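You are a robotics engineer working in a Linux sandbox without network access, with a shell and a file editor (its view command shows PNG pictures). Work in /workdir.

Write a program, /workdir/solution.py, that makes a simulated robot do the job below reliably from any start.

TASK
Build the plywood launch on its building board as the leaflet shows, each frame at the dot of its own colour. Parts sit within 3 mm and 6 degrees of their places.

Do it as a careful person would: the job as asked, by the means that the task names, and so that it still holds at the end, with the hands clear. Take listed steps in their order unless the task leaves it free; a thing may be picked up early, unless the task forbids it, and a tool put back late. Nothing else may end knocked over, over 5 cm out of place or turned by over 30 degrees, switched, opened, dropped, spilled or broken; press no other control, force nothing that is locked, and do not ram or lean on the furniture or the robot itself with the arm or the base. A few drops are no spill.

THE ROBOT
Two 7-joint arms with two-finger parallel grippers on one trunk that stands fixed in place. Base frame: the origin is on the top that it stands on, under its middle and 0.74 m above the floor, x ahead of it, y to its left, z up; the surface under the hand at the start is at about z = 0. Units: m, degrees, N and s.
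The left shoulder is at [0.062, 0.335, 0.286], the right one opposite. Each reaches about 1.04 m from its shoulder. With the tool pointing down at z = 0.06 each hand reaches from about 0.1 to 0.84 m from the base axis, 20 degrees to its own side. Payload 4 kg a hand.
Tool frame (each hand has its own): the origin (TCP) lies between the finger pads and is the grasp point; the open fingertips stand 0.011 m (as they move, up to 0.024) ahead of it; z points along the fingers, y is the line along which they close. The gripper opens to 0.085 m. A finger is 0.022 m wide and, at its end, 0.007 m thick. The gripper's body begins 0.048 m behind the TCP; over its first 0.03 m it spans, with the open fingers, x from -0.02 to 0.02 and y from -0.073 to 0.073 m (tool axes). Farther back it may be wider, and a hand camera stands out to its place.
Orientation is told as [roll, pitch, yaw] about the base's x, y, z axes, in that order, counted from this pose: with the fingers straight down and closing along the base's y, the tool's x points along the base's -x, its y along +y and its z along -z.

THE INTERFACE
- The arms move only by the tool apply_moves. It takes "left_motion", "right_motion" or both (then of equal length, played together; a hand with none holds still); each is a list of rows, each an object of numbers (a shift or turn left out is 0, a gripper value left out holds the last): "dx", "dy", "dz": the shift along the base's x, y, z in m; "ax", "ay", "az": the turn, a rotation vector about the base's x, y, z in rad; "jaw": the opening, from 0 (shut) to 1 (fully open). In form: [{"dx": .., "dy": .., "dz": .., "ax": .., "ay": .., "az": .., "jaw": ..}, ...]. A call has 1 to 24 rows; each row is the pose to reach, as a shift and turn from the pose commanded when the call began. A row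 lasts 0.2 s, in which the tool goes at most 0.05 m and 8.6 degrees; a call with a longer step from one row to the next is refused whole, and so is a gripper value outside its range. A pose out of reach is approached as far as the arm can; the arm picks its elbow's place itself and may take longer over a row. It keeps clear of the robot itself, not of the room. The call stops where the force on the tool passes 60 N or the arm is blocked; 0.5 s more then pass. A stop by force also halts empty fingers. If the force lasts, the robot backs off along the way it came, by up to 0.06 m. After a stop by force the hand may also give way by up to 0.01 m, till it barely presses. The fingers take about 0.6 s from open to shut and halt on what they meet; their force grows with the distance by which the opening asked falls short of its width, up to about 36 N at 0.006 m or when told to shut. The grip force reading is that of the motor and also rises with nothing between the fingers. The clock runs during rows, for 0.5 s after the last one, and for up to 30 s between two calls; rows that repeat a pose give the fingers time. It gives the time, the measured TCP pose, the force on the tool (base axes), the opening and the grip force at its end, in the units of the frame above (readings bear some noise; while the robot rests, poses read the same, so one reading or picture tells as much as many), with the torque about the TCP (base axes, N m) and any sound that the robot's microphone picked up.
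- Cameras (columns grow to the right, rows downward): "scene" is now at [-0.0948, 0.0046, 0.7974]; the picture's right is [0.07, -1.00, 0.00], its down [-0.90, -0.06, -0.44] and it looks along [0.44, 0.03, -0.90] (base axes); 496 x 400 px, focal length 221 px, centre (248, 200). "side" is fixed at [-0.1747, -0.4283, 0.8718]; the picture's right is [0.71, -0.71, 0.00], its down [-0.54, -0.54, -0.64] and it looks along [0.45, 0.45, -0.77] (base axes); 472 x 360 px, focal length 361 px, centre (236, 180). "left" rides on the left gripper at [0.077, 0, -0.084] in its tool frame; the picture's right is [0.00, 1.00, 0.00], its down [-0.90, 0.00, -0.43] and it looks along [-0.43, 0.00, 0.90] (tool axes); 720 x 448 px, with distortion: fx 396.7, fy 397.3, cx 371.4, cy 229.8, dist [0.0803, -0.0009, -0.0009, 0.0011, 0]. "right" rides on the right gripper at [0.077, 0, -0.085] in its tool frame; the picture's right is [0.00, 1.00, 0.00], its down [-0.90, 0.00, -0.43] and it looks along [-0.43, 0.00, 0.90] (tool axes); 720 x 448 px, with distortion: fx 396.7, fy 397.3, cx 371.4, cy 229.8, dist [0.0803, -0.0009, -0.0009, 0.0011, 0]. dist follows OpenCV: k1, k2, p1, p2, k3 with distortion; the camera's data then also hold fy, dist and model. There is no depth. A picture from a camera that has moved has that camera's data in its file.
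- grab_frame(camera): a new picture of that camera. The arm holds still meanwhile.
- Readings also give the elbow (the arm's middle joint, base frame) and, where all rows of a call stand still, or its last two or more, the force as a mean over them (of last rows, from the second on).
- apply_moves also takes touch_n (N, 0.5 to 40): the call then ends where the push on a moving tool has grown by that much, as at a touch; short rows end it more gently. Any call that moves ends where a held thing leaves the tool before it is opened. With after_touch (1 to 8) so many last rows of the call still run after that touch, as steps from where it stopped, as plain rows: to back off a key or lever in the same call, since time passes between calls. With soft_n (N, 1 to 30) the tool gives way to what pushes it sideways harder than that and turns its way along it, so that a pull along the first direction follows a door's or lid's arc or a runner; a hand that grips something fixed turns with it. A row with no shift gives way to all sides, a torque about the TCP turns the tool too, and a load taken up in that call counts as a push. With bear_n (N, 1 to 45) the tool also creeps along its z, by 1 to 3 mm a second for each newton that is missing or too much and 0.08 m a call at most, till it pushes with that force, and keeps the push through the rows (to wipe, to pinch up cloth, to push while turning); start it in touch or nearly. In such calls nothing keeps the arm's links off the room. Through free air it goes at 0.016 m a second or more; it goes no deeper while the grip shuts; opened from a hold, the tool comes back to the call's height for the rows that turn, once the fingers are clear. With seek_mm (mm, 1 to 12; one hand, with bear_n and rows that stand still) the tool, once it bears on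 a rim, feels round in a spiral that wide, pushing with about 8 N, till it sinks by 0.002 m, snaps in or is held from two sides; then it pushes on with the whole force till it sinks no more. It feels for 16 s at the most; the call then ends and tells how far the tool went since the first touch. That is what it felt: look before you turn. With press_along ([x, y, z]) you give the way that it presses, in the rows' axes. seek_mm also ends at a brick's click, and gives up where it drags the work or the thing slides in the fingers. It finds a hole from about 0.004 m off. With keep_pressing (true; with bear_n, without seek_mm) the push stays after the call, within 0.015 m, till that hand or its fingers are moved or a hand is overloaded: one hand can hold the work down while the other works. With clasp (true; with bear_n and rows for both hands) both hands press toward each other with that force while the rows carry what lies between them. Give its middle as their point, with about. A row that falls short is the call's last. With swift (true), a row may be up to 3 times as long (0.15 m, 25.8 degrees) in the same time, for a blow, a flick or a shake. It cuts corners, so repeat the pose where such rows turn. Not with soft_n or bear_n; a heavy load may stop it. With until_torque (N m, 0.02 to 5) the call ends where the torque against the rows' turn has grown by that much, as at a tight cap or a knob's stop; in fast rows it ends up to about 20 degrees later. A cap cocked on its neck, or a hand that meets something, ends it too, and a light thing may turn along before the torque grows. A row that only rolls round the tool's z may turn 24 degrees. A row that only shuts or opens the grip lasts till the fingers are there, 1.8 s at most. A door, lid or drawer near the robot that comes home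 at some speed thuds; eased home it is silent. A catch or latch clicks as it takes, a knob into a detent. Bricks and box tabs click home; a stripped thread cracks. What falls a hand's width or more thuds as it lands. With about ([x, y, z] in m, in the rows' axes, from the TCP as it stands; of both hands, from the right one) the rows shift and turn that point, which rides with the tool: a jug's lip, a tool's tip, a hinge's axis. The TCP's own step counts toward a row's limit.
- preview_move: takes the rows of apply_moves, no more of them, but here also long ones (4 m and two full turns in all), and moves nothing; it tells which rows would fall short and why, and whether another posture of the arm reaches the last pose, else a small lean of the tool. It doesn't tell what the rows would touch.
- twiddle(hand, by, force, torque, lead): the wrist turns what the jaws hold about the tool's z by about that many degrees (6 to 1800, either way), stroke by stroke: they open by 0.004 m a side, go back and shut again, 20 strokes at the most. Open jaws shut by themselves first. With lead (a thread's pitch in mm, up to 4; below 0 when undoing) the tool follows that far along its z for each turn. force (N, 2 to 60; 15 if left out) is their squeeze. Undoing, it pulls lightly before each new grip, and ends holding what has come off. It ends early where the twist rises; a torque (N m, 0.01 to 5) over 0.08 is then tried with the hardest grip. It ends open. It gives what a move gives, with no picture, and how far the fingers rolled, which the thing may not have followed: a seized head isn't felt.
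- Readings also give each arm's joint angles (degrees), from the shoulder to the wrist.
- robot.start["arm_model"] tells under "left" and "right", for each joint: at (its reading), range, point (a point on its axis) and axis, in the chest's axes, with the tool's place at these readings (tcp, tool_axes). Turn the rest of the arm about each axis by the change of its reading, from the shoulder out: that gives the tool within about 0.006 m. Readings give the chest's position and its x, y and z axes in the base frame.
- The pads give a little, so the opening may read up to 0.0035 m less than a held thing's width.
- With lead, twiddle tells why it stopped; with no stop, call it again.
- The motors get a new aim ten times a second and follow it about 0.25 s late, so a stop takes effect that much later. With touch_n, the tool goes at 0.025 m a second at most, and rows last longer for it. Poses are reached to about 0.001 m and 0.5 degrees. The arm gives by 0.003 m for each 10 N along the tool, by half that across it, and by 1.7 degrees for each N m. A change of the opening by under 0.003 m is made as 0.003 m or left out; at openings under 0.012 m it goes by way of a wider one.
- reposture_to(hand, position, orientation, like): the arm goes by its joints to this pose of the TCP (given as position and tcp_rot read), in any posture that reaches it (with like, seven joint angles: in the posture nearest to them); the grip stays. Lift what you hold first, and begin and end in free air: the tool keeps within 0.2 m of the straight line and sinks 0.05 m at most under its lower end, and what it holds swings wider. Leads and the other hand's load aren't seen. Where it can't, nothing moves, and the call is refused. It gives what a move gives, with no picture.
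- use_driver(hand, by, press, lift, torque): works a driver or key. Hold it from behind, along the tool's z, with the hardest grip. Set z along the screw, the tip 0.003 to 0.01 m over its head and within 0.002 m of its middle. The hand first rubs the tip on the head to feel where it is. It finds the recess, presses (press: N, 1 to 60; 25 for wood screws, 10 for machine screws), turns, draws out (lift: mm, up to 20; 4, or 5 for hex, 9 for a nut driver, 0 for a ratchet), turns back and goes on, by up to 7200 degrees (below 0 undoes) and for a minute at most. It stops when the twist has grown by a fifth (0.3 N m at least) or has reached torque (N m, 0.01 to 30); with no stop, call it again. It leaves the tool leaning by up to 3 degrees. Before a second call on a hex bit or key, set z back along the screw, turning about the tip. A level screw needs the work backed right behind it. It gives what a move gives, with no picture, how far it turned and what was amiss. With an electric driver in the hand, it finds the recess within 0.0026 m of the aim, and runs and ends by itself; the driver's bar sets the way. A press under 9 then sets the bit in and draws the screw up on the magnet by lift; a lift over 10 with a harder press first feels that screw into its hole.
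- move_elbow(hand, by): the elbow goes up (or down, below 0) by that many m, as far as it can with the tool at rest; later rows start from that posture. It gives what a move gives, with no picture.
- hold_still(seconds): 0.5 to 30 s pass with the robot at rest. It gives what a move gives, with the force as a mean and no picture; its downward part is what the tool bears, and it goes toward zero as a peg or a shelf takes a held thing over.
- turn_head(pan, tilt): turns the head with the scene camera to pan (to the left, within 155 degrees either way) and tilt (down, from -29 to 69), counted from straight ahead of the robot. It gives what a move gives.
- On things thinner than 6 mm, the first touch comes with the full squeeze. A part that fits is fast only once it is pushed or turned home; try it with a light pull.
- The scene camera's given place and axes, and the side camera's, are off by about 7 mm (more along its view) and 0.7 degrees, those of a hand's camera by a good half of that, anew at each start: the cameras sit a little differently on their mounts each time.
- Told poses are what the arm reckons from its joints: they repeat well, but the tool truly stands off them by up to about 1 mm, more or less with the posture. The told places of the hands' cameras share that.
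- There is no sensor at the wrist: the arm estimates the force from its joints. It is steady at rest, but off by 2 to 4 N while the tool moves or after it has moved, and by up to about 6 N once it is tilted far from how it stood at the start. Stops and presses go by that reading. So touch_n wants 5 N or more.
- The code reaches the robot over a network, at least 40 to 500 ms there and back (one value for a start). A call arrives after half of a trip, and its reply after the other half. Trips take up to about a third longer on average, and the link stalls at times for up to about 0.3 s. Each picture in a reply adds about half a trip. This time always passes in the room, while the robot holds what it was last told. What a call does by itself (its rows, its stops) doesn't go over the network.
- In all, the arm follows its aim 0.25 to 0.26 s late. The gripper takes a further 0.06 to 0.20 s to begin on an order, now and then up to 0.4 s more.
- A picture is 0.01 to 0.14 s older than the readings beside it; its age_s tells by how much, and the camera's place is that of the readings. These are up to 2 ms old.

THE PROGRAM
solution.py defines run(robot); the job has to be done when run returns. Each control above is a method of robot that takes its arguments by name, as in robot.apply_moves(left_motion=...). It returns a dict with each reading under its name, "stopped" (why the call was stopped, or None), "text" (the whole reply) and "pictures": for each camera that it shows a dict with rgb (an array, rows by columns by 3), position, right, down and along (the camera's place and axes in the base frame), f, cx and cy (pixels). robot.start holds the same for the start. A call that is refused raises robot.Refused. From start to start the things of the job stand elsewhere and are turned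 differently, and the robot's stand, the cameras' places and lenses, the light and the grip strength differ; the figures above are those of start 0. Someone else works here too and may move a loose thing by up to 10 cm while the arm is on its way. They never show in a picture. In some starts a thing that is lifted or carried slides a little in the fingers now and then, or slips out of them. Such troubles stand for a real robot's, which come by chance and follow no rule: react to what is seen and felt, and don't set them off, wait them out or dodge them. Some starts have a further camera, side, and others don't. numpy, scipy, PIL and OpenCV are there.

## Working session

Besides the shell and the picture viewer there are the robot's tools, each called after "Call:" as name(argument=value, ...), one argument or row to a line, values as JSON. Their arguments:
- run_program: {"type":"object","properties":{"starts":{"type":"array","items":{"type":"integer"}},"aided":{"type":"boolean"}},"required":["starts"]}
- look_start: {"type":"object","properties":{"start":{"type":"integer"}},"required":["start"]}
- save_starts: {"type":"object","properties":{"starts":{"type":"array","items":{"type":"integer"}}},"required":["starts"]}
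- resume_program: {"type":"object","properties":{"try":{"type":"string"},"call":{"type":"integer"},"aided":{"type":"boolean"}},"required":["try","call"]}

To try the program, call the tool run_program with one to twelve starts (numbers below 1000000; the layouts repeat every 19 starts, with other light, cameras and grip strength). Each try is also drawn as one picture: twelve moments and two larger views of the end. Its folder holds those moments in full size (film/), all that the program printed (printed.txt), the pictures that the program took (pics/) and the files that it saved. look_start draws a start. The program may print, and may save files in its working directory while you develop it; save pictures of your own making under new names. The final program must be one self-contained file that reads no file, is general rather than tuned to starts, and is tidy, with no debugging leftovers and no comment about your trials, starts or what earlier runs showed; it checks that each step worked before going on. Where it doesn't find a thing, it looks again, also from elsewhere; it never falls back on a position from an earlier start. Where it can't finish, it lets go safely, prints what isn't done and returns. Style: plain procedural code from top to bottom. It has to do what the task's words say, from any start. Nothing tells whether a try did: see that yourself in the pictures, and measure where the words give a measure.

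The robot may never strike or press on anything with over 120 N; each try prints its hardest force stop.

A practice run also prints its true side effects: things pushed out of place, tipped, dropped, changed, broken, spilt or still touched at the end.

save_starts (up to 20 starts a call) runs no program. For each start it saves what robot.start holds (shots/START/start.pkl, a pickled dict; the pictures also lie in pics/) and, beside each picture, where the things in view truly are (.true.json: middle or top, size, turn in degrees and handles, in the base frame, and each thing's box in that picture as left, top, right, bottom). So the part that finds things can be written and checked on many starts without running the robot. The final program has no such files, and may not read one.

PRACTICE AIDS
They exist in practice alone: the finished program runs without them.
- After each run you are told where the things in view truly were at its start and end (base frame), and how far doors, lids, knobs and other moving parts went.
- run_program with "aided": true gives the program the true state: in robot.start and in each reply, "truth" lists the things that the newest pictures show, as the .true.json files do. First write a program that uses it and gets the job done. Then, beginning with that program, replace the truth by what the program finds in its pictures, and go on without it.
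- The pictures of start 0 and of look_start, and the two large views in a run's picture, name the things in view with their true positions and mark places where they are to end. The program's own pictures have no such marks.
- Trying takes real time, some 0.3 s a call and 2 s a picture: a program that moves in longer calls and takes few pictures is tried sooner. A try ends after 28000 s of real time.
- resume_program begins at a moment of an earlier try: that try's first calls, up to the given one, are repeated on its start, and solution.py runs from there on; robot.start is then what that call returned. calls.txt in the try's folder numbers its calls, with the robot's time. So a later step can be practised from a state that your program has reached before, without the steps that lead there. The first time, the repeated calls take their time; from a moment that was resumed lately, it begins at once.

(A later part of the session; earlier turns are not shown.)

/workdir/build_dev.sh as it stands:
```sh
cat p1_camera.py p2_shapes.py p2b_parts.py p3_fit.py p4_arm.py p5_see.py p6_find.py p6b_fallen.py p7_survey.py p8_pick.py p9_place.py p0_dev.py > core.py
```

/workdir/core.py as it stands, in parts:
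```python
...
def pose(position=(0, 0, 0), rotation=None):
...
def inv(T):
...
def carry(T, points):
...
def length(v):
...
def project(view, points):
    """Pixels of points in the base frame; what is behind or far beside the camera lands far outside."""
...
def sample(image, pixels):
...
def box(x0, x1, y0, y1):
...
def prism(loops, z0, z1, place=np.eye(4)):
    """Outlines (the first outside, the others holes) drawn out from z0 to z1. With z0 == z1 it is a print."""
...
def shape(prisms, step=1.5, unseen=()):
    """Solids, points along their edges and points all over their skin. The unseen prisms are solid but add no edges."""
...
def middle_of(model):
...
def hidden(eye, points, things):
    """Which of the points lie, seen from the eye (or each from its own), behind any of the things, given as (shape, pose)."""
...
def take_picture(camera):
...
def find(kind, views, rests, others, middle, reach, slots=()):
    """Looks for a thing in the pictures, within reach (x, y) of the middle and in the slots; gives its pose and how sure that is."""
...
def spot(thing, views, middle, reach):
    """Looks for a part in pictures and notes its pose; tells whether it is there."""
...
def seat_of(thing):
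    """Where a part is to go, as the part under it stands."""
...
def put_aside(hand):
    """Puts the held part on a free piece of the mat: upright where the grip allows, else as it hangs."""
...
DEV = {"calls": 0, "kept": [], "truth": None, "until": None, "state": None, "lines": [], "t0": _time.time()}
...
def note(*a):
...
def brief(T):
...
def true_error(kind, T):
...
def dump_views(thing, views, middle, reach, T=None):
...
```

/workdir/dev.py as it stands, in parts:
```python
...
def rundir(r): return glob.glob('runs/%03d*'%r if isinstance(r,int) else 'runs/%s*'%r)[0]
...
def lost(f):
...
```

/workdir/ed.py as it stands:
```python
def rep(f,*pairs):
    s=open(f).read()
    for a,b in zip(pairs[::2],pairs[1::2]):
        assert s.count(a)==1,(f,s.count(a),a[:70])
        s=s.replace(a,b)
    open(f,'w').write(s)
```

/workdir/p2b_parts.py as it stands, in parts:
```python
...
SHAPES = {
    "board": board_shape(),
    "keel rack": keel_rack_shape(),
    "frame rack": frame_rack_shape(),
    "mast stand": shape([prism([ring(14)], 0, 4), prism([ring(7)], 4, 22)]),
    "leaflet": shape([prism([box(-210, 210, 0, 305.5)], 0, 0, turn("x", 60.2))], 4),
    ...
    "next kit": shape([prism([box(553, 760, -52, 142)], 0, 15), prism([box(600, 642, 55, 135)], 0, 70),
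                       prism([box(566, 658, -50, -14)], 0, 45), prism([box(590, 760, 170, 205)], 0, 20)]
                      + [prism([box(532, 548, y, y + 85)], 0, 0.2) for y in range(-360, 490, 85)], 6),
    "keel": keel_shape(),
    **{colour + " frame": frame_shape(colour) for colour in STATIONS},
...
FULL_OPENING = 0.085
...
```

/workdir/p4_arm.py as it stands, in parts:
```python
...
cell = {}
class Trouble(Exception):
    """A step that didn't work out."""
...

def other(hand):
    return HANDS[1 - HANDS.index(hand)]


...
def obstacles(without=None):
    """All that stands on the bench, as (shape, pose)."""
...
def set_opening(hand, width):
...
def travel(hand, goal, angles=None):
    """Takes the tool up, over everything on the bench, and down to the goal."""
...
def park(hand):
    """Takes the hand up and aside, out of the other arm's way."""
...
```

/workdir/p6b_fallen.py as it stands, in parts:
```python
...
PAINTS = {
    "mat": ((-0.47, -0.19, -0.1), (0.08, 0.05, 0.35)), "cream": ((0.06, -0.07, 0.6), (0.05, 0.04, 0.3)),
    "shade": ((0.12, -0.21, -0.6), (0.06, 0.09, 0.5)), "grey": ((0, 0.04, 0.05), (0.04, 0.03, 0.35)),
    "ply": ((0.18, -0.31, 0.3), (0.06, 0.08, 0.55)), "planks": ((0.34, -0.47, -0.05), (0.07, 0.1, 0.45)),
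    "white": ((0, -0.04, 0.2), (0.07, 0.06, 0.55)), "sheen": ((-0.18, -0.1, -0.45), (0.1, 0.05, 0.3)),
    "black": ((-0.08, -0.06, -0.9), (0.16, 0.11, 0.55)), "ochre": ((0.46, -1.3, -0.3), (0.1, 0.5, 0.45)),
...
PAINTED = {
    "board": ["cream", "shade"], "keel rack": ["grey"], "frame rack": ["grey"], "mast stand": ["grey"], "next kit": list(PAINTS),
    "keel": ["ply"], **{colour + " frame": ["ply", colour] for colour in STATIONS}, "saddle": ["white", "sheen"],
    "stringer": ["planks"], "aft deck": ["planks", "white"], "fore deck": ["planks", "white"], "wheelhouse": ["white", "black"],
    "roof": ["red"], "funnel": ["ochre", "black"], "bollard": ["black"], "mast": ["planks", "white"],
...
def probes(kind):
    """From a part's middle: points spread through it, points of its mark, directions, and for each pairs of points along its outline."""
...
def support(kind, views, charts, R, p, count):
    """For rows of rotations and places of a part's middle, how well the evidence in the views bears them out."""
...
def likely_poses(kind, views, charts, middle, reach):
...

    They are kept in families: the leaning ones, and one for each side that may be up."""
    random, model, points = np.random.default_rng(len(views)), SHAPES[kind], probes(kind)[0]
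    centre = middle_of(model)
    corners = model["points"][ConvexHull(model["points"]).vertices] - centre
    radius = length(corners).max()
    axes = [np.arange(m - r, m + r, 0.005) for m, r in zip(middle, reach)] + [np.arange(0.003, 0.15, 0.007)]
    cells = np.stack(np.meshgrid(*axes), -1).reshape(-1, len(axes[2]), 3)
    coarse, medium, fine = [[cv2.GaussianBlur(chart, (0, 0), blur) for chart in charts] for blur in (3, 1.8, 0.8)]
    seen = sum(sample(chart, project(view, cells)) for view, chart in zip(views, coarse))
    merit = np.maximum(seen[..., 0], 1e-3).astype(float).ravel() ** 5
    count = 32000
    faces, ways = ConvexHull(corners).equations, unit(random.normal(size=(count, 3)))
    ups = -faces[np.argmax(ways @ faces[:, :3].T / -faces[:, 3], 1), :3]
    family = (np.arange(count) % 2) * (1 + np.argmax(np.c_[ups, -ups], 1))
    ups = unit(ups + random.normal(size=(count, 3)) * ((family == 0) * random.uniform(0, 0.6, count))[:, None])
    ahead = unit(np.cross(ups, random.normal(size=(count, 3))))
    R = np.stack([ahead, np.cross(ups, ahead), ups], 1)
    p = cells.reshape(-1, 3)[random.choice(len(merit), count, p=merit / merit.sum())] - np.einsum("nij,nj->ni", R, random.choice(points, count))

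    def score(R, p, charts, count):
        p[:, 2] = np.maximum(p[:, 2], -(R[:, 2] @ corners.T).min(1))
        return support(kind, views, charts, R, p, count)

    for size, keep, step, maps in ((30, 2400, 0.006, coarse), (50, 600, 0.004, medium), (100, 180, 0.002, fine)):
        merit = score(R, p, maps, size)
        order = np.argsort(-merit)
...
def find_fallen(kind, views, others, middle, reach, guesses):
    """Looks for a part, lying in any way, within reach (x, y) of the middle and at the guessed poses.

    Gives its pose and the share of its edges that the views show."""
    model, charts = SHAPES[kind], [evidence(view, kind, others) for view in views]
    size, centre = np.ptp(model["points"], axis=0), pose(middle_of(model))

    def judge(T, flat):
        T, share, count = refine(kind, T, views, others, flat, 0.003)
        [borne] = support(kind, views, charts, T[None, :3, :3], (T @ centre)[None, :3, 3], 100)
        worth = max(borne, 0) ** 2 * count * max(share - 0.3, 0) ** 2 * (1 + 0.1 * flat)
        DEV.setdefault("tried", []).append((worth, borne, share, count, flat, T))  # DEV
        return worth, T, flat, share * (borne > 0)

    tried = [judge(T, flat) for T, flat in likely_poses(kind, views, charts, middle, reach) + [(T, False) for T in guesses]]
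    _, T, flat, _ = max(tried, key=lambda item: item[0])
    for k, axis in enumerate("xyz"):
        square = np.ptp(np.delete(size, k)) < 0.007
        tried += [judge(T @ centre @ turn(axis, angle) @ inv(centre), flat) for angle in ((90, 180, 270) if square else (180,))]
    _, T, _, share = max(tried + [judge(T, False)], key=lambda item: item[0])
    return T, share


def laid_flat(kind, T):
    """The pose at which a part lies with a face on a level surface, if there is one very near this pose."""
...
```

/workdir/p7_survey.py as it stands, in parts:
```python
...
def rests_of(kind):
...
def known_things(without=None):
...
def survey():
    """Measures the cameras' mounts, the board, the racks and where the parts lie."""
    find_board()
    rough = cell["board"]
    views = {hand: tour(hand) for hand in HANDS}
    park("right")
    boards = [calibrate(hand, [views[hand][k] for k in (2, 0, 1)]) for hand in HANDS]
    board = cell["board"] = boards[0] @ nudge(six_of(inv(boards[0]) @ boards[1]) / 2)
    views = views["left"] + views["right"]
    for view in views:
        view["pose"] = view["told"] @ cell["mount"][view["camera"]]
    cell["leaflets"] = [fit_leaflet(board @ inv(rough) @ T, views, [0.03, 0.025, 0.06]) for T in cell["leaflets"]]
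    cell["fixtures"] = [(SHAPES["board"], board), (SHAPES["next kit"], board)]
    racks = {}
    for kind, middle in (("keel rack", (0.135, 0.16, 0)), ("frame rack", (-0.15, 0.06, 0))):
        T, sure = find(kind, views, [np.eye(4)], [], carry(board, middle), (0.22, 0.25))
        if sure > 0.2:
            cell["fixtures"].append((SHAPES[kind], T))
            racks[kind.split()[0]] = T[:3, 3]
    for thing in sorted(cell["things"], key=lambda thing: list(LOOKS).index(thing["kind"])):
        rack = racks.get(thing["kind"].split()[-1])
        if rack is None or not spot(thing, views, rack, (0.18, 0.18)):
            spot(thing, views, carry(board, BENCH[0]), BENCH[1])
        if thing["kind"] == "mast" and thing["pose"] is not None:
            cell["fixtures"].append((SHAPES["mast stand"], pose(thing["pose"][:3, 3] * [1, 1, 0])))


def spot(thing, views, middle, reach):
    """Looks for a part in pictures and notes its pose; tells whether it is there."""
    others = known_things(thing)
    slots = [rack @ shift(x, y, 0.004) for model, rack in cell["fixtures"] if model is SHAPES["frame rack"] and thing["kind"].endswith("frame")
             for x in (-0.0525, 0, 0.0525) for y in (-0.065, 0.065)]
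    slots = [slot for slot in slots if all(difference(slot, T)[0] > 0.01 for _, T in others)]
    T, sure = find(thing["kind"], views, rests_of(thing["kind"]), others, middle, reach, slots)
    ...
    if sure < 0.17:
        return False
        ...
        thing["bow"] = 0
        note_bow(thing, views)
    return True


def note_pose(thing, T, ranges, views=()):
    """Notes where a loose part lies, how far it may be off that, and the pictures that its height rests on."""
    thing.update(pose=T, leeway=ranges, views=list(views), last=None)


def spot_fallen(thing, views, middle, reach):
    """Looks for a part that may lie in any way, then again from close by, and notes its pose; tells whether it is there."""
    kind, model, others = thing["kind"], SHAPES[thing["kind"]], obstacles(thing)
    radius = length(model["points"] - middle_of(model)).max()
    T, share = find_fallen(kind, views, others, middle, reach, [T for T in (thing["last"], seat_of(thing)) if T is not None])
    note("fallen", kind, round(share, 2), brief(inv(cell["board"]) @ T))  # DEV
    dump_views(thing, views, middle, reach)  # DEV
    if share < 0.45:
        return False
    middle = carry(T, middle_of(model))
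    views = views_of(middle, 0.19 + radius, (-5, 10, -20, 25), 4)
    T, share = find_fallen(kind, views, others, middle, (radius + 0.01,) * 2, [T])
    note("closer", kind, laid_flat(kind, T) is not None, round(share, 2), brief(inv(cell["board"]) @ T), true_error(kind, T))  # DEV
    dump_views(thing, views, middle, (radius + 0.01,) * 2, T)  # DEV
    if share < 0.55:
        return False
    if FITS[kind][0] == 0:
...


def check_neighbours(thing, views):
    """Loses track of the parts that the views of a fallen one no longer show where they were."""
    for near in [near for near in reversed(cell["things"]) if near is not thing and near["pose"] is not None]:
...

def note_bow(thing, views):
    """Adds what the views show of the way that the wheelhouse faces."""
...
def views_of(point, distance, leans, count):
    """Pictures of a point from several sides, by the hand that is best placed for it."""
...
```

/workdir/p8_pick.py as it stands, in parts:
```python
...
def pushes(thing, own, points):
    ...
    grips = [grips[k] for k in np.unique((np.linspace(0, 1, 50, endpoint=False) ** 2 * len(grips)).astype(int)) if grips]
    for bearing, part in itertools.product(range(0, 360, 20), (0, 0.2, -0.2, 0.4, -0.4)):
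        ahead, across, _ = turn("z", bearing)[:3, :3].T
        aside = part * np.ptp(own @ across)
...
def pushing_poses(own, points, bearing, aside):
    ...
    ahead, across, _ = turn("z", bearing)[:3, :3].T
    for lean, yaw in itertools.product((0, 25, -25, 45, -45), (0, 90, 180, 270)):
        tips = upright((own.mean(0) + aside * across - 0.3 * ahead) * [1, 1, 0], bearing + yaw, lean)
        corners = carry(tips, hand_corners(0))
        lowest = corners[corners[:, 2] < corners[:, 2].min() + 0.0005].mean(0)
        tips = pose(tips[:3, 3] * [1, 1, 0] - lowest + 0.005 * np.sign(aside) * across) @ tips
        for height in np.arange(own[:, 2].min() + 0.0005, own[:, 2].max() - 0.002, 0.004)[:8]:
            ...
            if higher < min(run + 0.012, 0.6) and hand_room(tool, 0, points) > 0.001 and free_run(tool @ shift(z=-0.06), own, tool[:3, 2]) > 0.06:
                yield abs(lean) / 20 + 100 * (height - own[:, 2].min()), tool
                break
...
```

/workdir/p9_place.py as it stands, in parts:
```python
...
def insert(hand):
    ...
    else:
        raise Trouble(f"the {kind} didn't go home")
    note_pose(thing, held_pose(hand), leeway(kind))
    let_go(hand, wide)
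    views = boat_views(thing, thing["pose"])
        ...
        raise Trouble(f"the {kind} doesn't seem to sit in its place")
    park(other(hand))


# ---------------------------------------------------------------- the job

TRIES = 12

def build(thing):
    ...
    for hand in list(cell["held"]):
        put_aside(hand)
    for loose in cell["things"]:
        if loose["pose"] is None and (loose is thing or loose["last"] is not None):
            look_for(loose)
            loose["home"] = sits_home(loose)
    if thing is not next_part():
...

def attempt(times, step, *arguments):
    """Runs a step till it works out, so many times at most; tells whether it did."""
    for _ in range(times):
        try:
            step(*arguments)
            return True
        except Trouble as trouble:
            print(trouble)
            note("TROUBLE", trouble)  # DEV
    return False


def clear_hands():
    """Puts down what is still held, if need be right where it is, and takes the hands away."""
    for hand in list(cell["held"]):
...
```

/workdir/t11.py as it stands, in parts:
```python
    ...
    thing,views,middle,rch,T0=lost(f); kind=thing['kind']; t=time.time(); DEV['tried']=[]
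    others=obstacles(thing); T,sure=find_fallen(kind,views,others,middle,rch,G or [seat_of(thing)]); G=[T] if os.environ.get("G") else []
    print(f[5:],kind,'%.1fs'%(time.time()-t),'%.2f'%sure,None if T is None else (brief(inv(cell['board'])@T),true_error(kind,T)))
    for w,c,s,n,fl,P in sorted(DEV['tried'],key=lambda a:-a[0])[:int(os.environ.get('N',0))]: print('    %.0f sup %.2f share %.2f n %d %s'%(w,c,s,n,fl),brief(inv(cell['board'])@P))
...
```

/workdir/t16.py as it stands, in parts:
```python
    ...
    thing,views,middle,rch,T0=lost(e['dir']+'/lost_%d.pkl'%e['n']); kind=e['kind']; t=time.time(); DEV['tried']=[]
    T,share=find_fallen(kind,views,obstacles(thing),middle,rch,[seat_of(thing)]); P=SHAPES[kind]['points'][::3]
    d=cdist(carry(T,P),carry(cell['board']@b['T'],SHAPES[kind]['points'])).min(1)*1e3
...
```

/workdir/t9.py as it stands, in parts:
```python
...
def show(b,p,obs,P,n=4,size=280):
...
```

```bash
cd /workdir && cat > /tmp/e.py <<'E'
from ed import rep
rep('p2b_parts.py','''prism([box(590, 760, 170, 205)], 0, 20)]
                      + [prism([box(532, 548, y, y + 85)], 0, 0.2) for y in range(-360, 490, 85)], 6),
''','''prism([box(590, 760, 170, 205)], 0, 20)], 6),
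    "tape": shape([prism([box(532, 548, y, y + 85)], 0, 0.2) for y in range(-360, 490, 85)], 3),
''')
rep('p6b_fallen.py','''"mast stand": ["grey"], "next kit": list(PAINTS),
''','''"mast stand": ["grey"],
    "next kit": list(PAINTS), "tape": ["yellow", "ochre"],
''',
'''    coarse, medium, fine = [[cv2.GaussianBlur(chart, (0, 0), blur) for chart in charts] for blur in (3, 1.8, 0.8)]
    seen = sum(sample(chart, project(view, cells)) for view, chart in zip(views, coarse))
    merit = np.maximum(seen[..., 0], 1e-3).astype(float).ravel() ** 5
''','''    seen = sum(np.concatenate([sample(cv2.GaussianBlur(chart[..., 0], (0, 0), 3), project(view, some)) for some in np.array_split(cells, 6)])
               for view, chart in zip(views, charts))
    merit = np.maximum(seen, 1e-3).astype(float).ravel() ** 5
''',
'''        return support(kind, views, charts, R, p, count)

    for size, keep, step, maps in ((30, 2400, 0.006, coarse), (50, 600, 0.004, medium), (100, 180, 0.002, fine)):
''','''        return np.concatenate([support(kind, views, charts, R[k:k + 4000], p[k:k + 4000], count) for k in range(0, len(p), 4000)])

    for size, keep, step, blur in ((30, 2400, 0.006, 3), (50, 600, 0.004, 1.8), (100, 180, 0.002, 0.8)):
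        maps = [cv2.GaussianBlur(chart, (0, 0), blur) for chart in charts]
''',
'''    Gives its pose and the share of its edges that the views show."""
''','''    Gives its pose, the share of its edges that the views show, and how well the rest of the evidence bears it out."""
''',
'''        worth = max(borne, 0) ** 2 * count''','''        body = carry(T @ centre, probes(kind)[0])
        borne *= 1 - hidden(body, body, others).mean()
        worth = max(borne, 0) ** 2 * count''',
'''        return worth, T, flat, share * (borne > 0)
''','''        return worth, T, flat, share, borne
''',
'''    _, T, flat, _ = max(tried, key=lambda item: item[0])
''','''    _, T, flat, _, _ = max(tried, key=lambda item: item[0])
''',
'''    _, T, _, share = max(tried + [judge(T, False)], key=lambda item: item[0])
    return T, share
''','''    _, T, _, share, borne = max(tried + [judge(T, False)], key=lambda item: item[0])
    return T, share, borne
''')
rep('p7_survey.py','''        if thing["kind"] == "mast" and thing["pose"] is not None:
            cell["fixtures"].append((SHAPES["mast stand"], pose(thing["pose"][:3, 3] * [1, 1, 0])))
''','',
'''        note_bow(thing, views)
    return True


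def note_pose(''','''        note_bow(thing, views)
    if thing["kind"] == "mast":
        stand = SHAPES["mast stand"]
        cell["fixtures"] = [fixture for fixture in cell["fixtures"] if fixture[0] is not stand] + [(stand, pose(T[:3, 3] * [1, 1, 0]))]
    return True


def note_pose(''',
'''    kind, model, others = thing["kind"], SHAPES[thing["kind"]], obstacles(thing)
    radius = length(model["points"] - middle_of(model)).max()
    T, share = find_fallen(kind, views, others, middle, reach, [T for T in (thing["last"], seat_of(thing)) if T is not None])
    note("fallen", kind, round(share, 2), brief(inv(cell["board"]) @ T))  # DEV
    dump_views(thing, views, middle, reach)  # DEV
    if share < 0.45:
''','''    kind, model, others = thing["kind"], SHAPES[thing["kind"]], obstacles(thing) + [(SHAPES["tape"], cell["board"])]
    radius = length(model["points"] - middle_of(model)).max()
    guesses = [thing["last"], seat_of(thing), find(kind, views, rests_of(kind), known_things(thing), middle, reach)[0]]
    T, share, borne = find_fallen(kind, views, others, middle, reach, [T for T in guesses if T is not None])
    note("fallen", kind, round(share, 2), brief(inv(cell["board"]) @ T), "borne %.2f" % borne)  # DEV
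    dump_views(thing, views, middle, reach)  # DEV
    if share < 0.45 or borne < 0.05:
''',
'''    T, share = find_fallen(kind, views, others, middle, (radius + 0.01,) * 2, [T])
    note("closer", kind, laid_flat(kind, T) is not None, round(share, 2), brief(inv(cell["board"]) @ T), true_error(kind, T))  # DEV
''','''    T, share, borne = find_fallen(kind, views, others, middle, (radius + 0.01,) * 2, [T])
    note("closer", kind, laid_flat(kind, T) is not None, round(share, 2), brief(inv(cell["board"]) @ T), "borne %.2f" % borne, true_error(kind, T))  # DEV
''',
'''    if share < 0.55:
''','''    if share < 0.55 or borne < 0.25:
''',
'''        park(other(hand))
        travel(hand, goal)
        set_opening(hand, FULL_OPENING)
        views.append(take_picture(hand))
        views[-1]["screens"] += [(SHAPES["leaflet stand"], T) for T in cell["leaflets"]]
''','''        park(other(hand))
        if attempt(1, travel, hand, goal):
            set_opening(hand, FULL_OPENING)
            views.append(take_picture(hand))
            views[-1]["screens"] += [(SHAPES["leaflet stand"], T) for T in cell["leaflets"]]
''',
'''    """Loses track of the parts that the views of a fallen one no longer show where they were."""''',
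'''    """Loses track of the other parts that the views no longer show where they were."""''')
rep('p9_place.py','''    else:
        raise Trouble(f"the {kind} didn't go home")
''','''    else:
        thing["jammed"] = True
        raise Trouble(f"the {kind} didn't go home")
''',
'''        put_aside(hand)
    for loose in cell["things"]:
        if loose["pose"] is None and''','''        put_aside(hand)
    if thing.pop("jammed", False):
        check_neighbours(thing, views_of(seat_of(thing)[:3, 3], 0.3, (-5, 10, -20, 25), 4))
    for loose in cell["things"]:
        if loose["pose"] is None and''',
'''def attempt(times, step, *arguments):
    """Runs a step till it works out, so many times at most; tells whether it did."""
    for _ in range(times):
        try:
            step(*arguments)
            return True
        except Trouble as trouble:
            print(trouble)
            note("TROUBLE", trouble)  # DEV
    return False


''','')
rep('p4_arm.py','''def other(hand):
''','''def attempt(times, step, *arguments):
    """Runs a step till it works out, so many times at most; tells whether it did."""
    for _ in range(times):
        try:
            step(*arguments)
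            return True
        except Trouble as trouble:
            print(trouble)
            note("TROUBLE", trouble)  # DEV
    return False


def other(hand):
''')
rep('t11.py','others=obstacles(thing); T,sure=find_fallen(kind,views,others,middle,rch,G or [seat_of(thing)])',
 'others=obstacles(thing)+[(SHAPES["tape"],cell["board"])]; T,sure,borne=find_fallen(kind,views,others,middle,rch,G or [g for g in (thing["last"],seat_of(thing),find(kind,views,rests_of(kind),known_things(thing),middle,rch)[0]) if g is not None])',
 "'%.2f'%sure,","'%.2f %.2f'%(sure,borne),")
rep('t16.py','T,share=find_fallen','T,share,_=find_fallen')
E
PYTHONPATH=. python3 /tmp/e.py && sh build_dev.sh && export OMP_NUM_THREADS=1 && grep -n "dump" runs/024_start106/notes.txt | sed -n 27,36p && sed -n 655,672p runs/024_start106/notes.txt | cut -c1-120; N=3 /usr/bin/time -v python3 t11.py 024_start96:15 024_start106:27 024_start106:29 2>&1 | grep -vE "^\s+[A-Z][a-z]+ |Swaps|Socket|Signals|Exit" ; 
```

```text
660:1416 5645 dump 27
662:1426 5706 dump 28
665:1435 5771 dump 29
667:1448 5841 dump 30
669:1474 5950 dump 31
671:1484 6009 dump 32
673:1508 6105 dump 33
676:1533 6212 dump 34
678:1546 6278 dump 35
681:1560 6358 dump 36
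1391 5546   view right [ 0.8 -1.  -0.3  0.7  0.9 -1.3] 0.72 700
1391 5546  done roof [0.3 0.3 -0.1 | -1.5 -0.4 -0.0] 0.75 true-est [0.0 -0.5 0.1 | 0.2]
1392 5566 === part 16 bollard call 1392 real 9895
1416 5645 spot bollard 0.0 None
1416 5645 fallen bollard 0.47 [49.8 0.6 94.3 | -81.9 54.0 -171.5]
1416 5645 dump 27
1426 5706 closer bollard False 0.66 [70.8 -3.9 116.0 | -84.9 48.5 37.5] 
1426 5706 dump 28
1426 5706 TROUBLE no hand can get at the bollard
1435 5771 fallen bollard 0.61 [-74.2 106.3 17.9 | -53.4 15.2 101.4]
1435 5771 dump 29
1448 5841 closer bollard False 0.37 [-92.5 117.3 10.2 | 142.6 65.2 37.6] 
1448 5841 dump 30
1474 5950 fallen bollard 0.51 [49.8 0.4 92.6 | -82.5 -51.2 175.7]
1474 5950 dump 31
1484 6009 closer bollard False 0.52 [62.5 -6.6 126.7 | 142.6 -31.4 122.4] 
1484 6009 dump 32
1508 6105 fallen bollard 0.0 [-405.3 -172.2 81.6 | 116.0 31.5 -156.4]
bash: line 407: /usr/bin/time: No such file or directory
```

```bash
cd /workdir && export OMP_NUM_THREADS=1 && N=3 python3 t11.py 024_start96:15 024_start106:27 2>&1 | cut -c1-200; cat t29.py; cat > /tmp/b.py <<'E'
from dev import *
thing,views,middle,rch,T0=lost(rundir('024_start106')+'/lost_27.pkl')
cell['fixtures']=[(SHAPES['next kit'],T) if m is SHAPES['next kit'] else (m,T) for m,T in cell['fixtures']]
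for t in cell['things'][16:18]:
    print(spot(t,views,middle,rch), t['pose'] is not None and brief(inv(cell['board'])@t['pose']))
print(open('notes.txt').read()[-200:])
E
cp /tmp/b.py tb.py; python3 tb.py; rm tb.py notes.txt
```

```text
024_start96/lost_15.pkl stringer 13.6s 0.87 0.94 ('[-297.9 58.0 1.1 | 7.3 -0.0 -89.8]', 'true-est [0.2 2.3 -1.1 | -0.1]')
    411 sup 0.94 share 0.87 n 1421 False [-297.9 58.0 1.1 | 7.3 -0.0 -89.8]
    385 sup 0.91 share 0.87 n 1421 False [-297.9 58.0 1.1 | -7.3 0.0 90.2]
    385 sup 0.91 share 0.87 n 1421 False [-297.9 58.0 1.1 | -7.3 0.0 90.2]
024_start106/lost_27.pkl bollard 69.4s 0.64 0.20 ('[532.2 164.1 2.3 | -3.3 -5.5 90.3]', '')
    1 sup 0.20 share 0.64 n 211 False [532.2 164.1 2.3 | -3.3 -5.5 90.3]
    1 sup 0.19 share 0.64 n 211 False [532.2 164.1 2.3 | 3.3 5.5 -89.7]
    1 sup 0.19 share 0.64 n 211 False [532.2 164.1 2.3 | -5.5 3.3 180.0]
from dev import *
import resource,time,tracemalloc
rss=lambda: resource.getrusage(resource.RUSAGE_SELF).ru_maxrss//1024
print('import',rss())
f='runs/024_start104/lost_%s.pkl'
import re
L=open('runs/024_start104/notes.txt').read().splitlines()
for n in range(1,60):
    if os.path.exists(f%n):
        k,s,views,tr,middle,reach_,T=pickle.load(open(f%n,'rb'))
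        if len(views)>6: break
thing,views,middle,rch,T0=lost(f%n); print(n,len(views),rss()); t=time.time()
T,share=find_fallen(thing['kind'],views,obstacles(thing),middle,rch,[]); print(share,rss(),time.time()-t)
for k in SHAPES:
    if k in GRIPS: grips_of(k)
print(rss())
True [532.5 163.5 0.1 | 0.0 -0.0 90.1]
True [532.5 210.4 -0.0 | -0.0 -0.0 90.1]
   0 5645 spot bollard 0.52 [532.5 163.5 0.1 | 0.0 -0.0 90.1]
   0 5645 spot bollard 0.44 [532.5 210.4 -0.0 | -0.0 -0.0 90.1]
```

View /workdir/view/a.png

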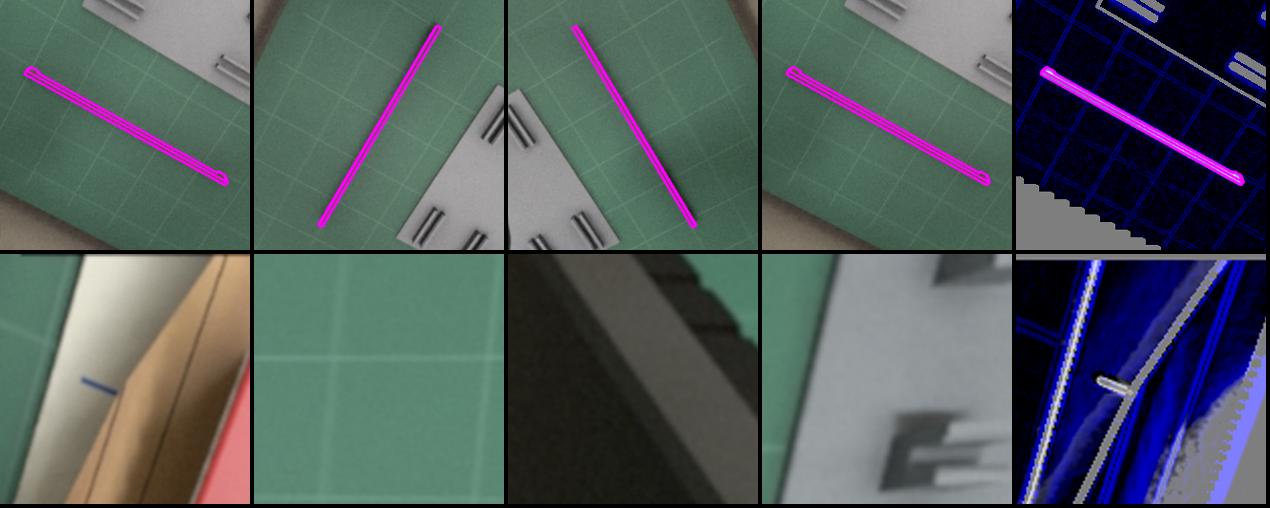

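```bash
cd /workdir && cat > /tmp/e.py <<'E'
from ed import rep
rep('p8_pick.py','''    for bearing, part in itertools.product(range(0, 360, 20), (0, 0.2, -0.2, 0.4, -0.4)):
''','''    x, y = np.linalg.eigh(np.cov(own[:, :2].T))[1][:, 1]
    for bearing, part in itertools.product(np.degrees(np.arctan2(y, x)) + np.arange(0, 360, 22.5), (0, 0.2, -0.2, 0.4, -0.4)):
''',
'''    for lean, yaw in itertools.product((0, 25, -25, 45, -45), (0, 90, 180, 270)):
''','''    for lean, yaw, off in itertools.product((0, 25, -25, 45, -45), (0, 90, 180, 270), [np.sign(aside)] if aside else (0, 1.2, -1.2)):
''',
'''0.005 * np.sign(aside) * across) @ tips''','''0.005 * off * across) @ tips''',
'''yield abs(lean) / 20 + 100 * (height - own[:, 2].min()), tool''','''yield abs(lean) / 20 + abs(off) / 4 + 100 * (height - own[:, 2].min()), tool''')
E
PYTHONPATH=. python3 /tmp/e.py && sh build_dev.sh && export OMP_NUM_THREADS=1; grep -A1 "closer mast" runs/024_start106/notes.txt | cut -c1-100; (python3 t24.py 024_start105:20 024_start105:24 024_start105:32 > /tmp/a0.txt 2>&1 &); python3 t24.py $(grep -A1 "closer mast" runs/024_start106/notes.txt | awk '/dump/{print "024_start106:"$NF}' | sed -n '1p;4p') 2>&1 | cut -c1-250; sleep 20; cut -c1-250 /tmp/a0.txt
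```

```text
2450 10097 closer mast True 0.73 [112.2 93.7 3.7 | -86.7 -69.5 106.2] 
2450 10097 dump 89
--
2493 10252 closer mast True 0.73 [115.2 94.6 3.9 | -86.1 -72.4 106.3] 
2493 10252 dump 91
--
2536 10412 closer mast True 0.7 [121.9 94.6 3.9 | -88.3 -46.8 108.0] 
2536 10412 dump 93
--
2579 10572 closer mast True 0.7 [131.8 68.7 3.2 | -85.7 -68.9 85.9] 
2579 10572 dump 95
--
2612 10699 closer mast True 0.73 [131.6 68.7 3.4 | 75.9 85.2 -104.1] 
2612 10699 dump 97
--
2645 10827 closer mast True 0.7 [131.4 69.0 3.4 | -81.3 82.3 98.7] 
2645 10827 dump 99
--
2678 10955 closer mast True 0.73 [132.0 68.6 3.0 | -87.8 -59.1 88.2] 
2678 10955 dump 101
mast [112.2 93.7 2.8 | -86.8 -69.5 106.3] [((6, 'room'), 58), ((9, 'room'), 132)] 2s
False 1s
push (np.float64(446.65116676332065), np.float64(0.0), np.float64(0.10800000000000001)) [-111.    6.   -0.] 19s
mast [131.8 68.7 2.8 | -86.8 -68.9 87.0] [((6, 'room'), 50), ((9, 'room'), 124)] 1s
False 1s
push (np.float64(269.7729864419243), np.float64(0.0034288647103303486), np.float64(0.008)) [11. -0.  0.] 36s
stringer [128.0 91.9 2.0 | 90.0 -0.0 -0.9] [((10, 'room'), 175)] 1s
False 1s
push (np.float64(268.9800365865924), np.float64(0.0), np.float64(0.10800000000000001)) [111.  -2.   0.] 17s
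stringer [128.6 89.7 2.0 | 90.0 -0.0 -1.0] [((10, 'room'), 175)] 1s
False 1s
push (np.float64(268.88005318424973), np.float64(0.0), np.float64(0.10800000000000001)) [111.  -2.   0.] 19s
stringer [114.5 88.6 2.0 | 90.0 -0.0 -0.3] [((10, 'room'), 175)] 1s
False 1s
push (np.float64(89.5800696671971), np.float64(0.0), np.float64(0.016)) [-19.   0.  -0.] 19s
```

```bash
cd /workdir && python3 mk.py
```

```text
(no output)
```

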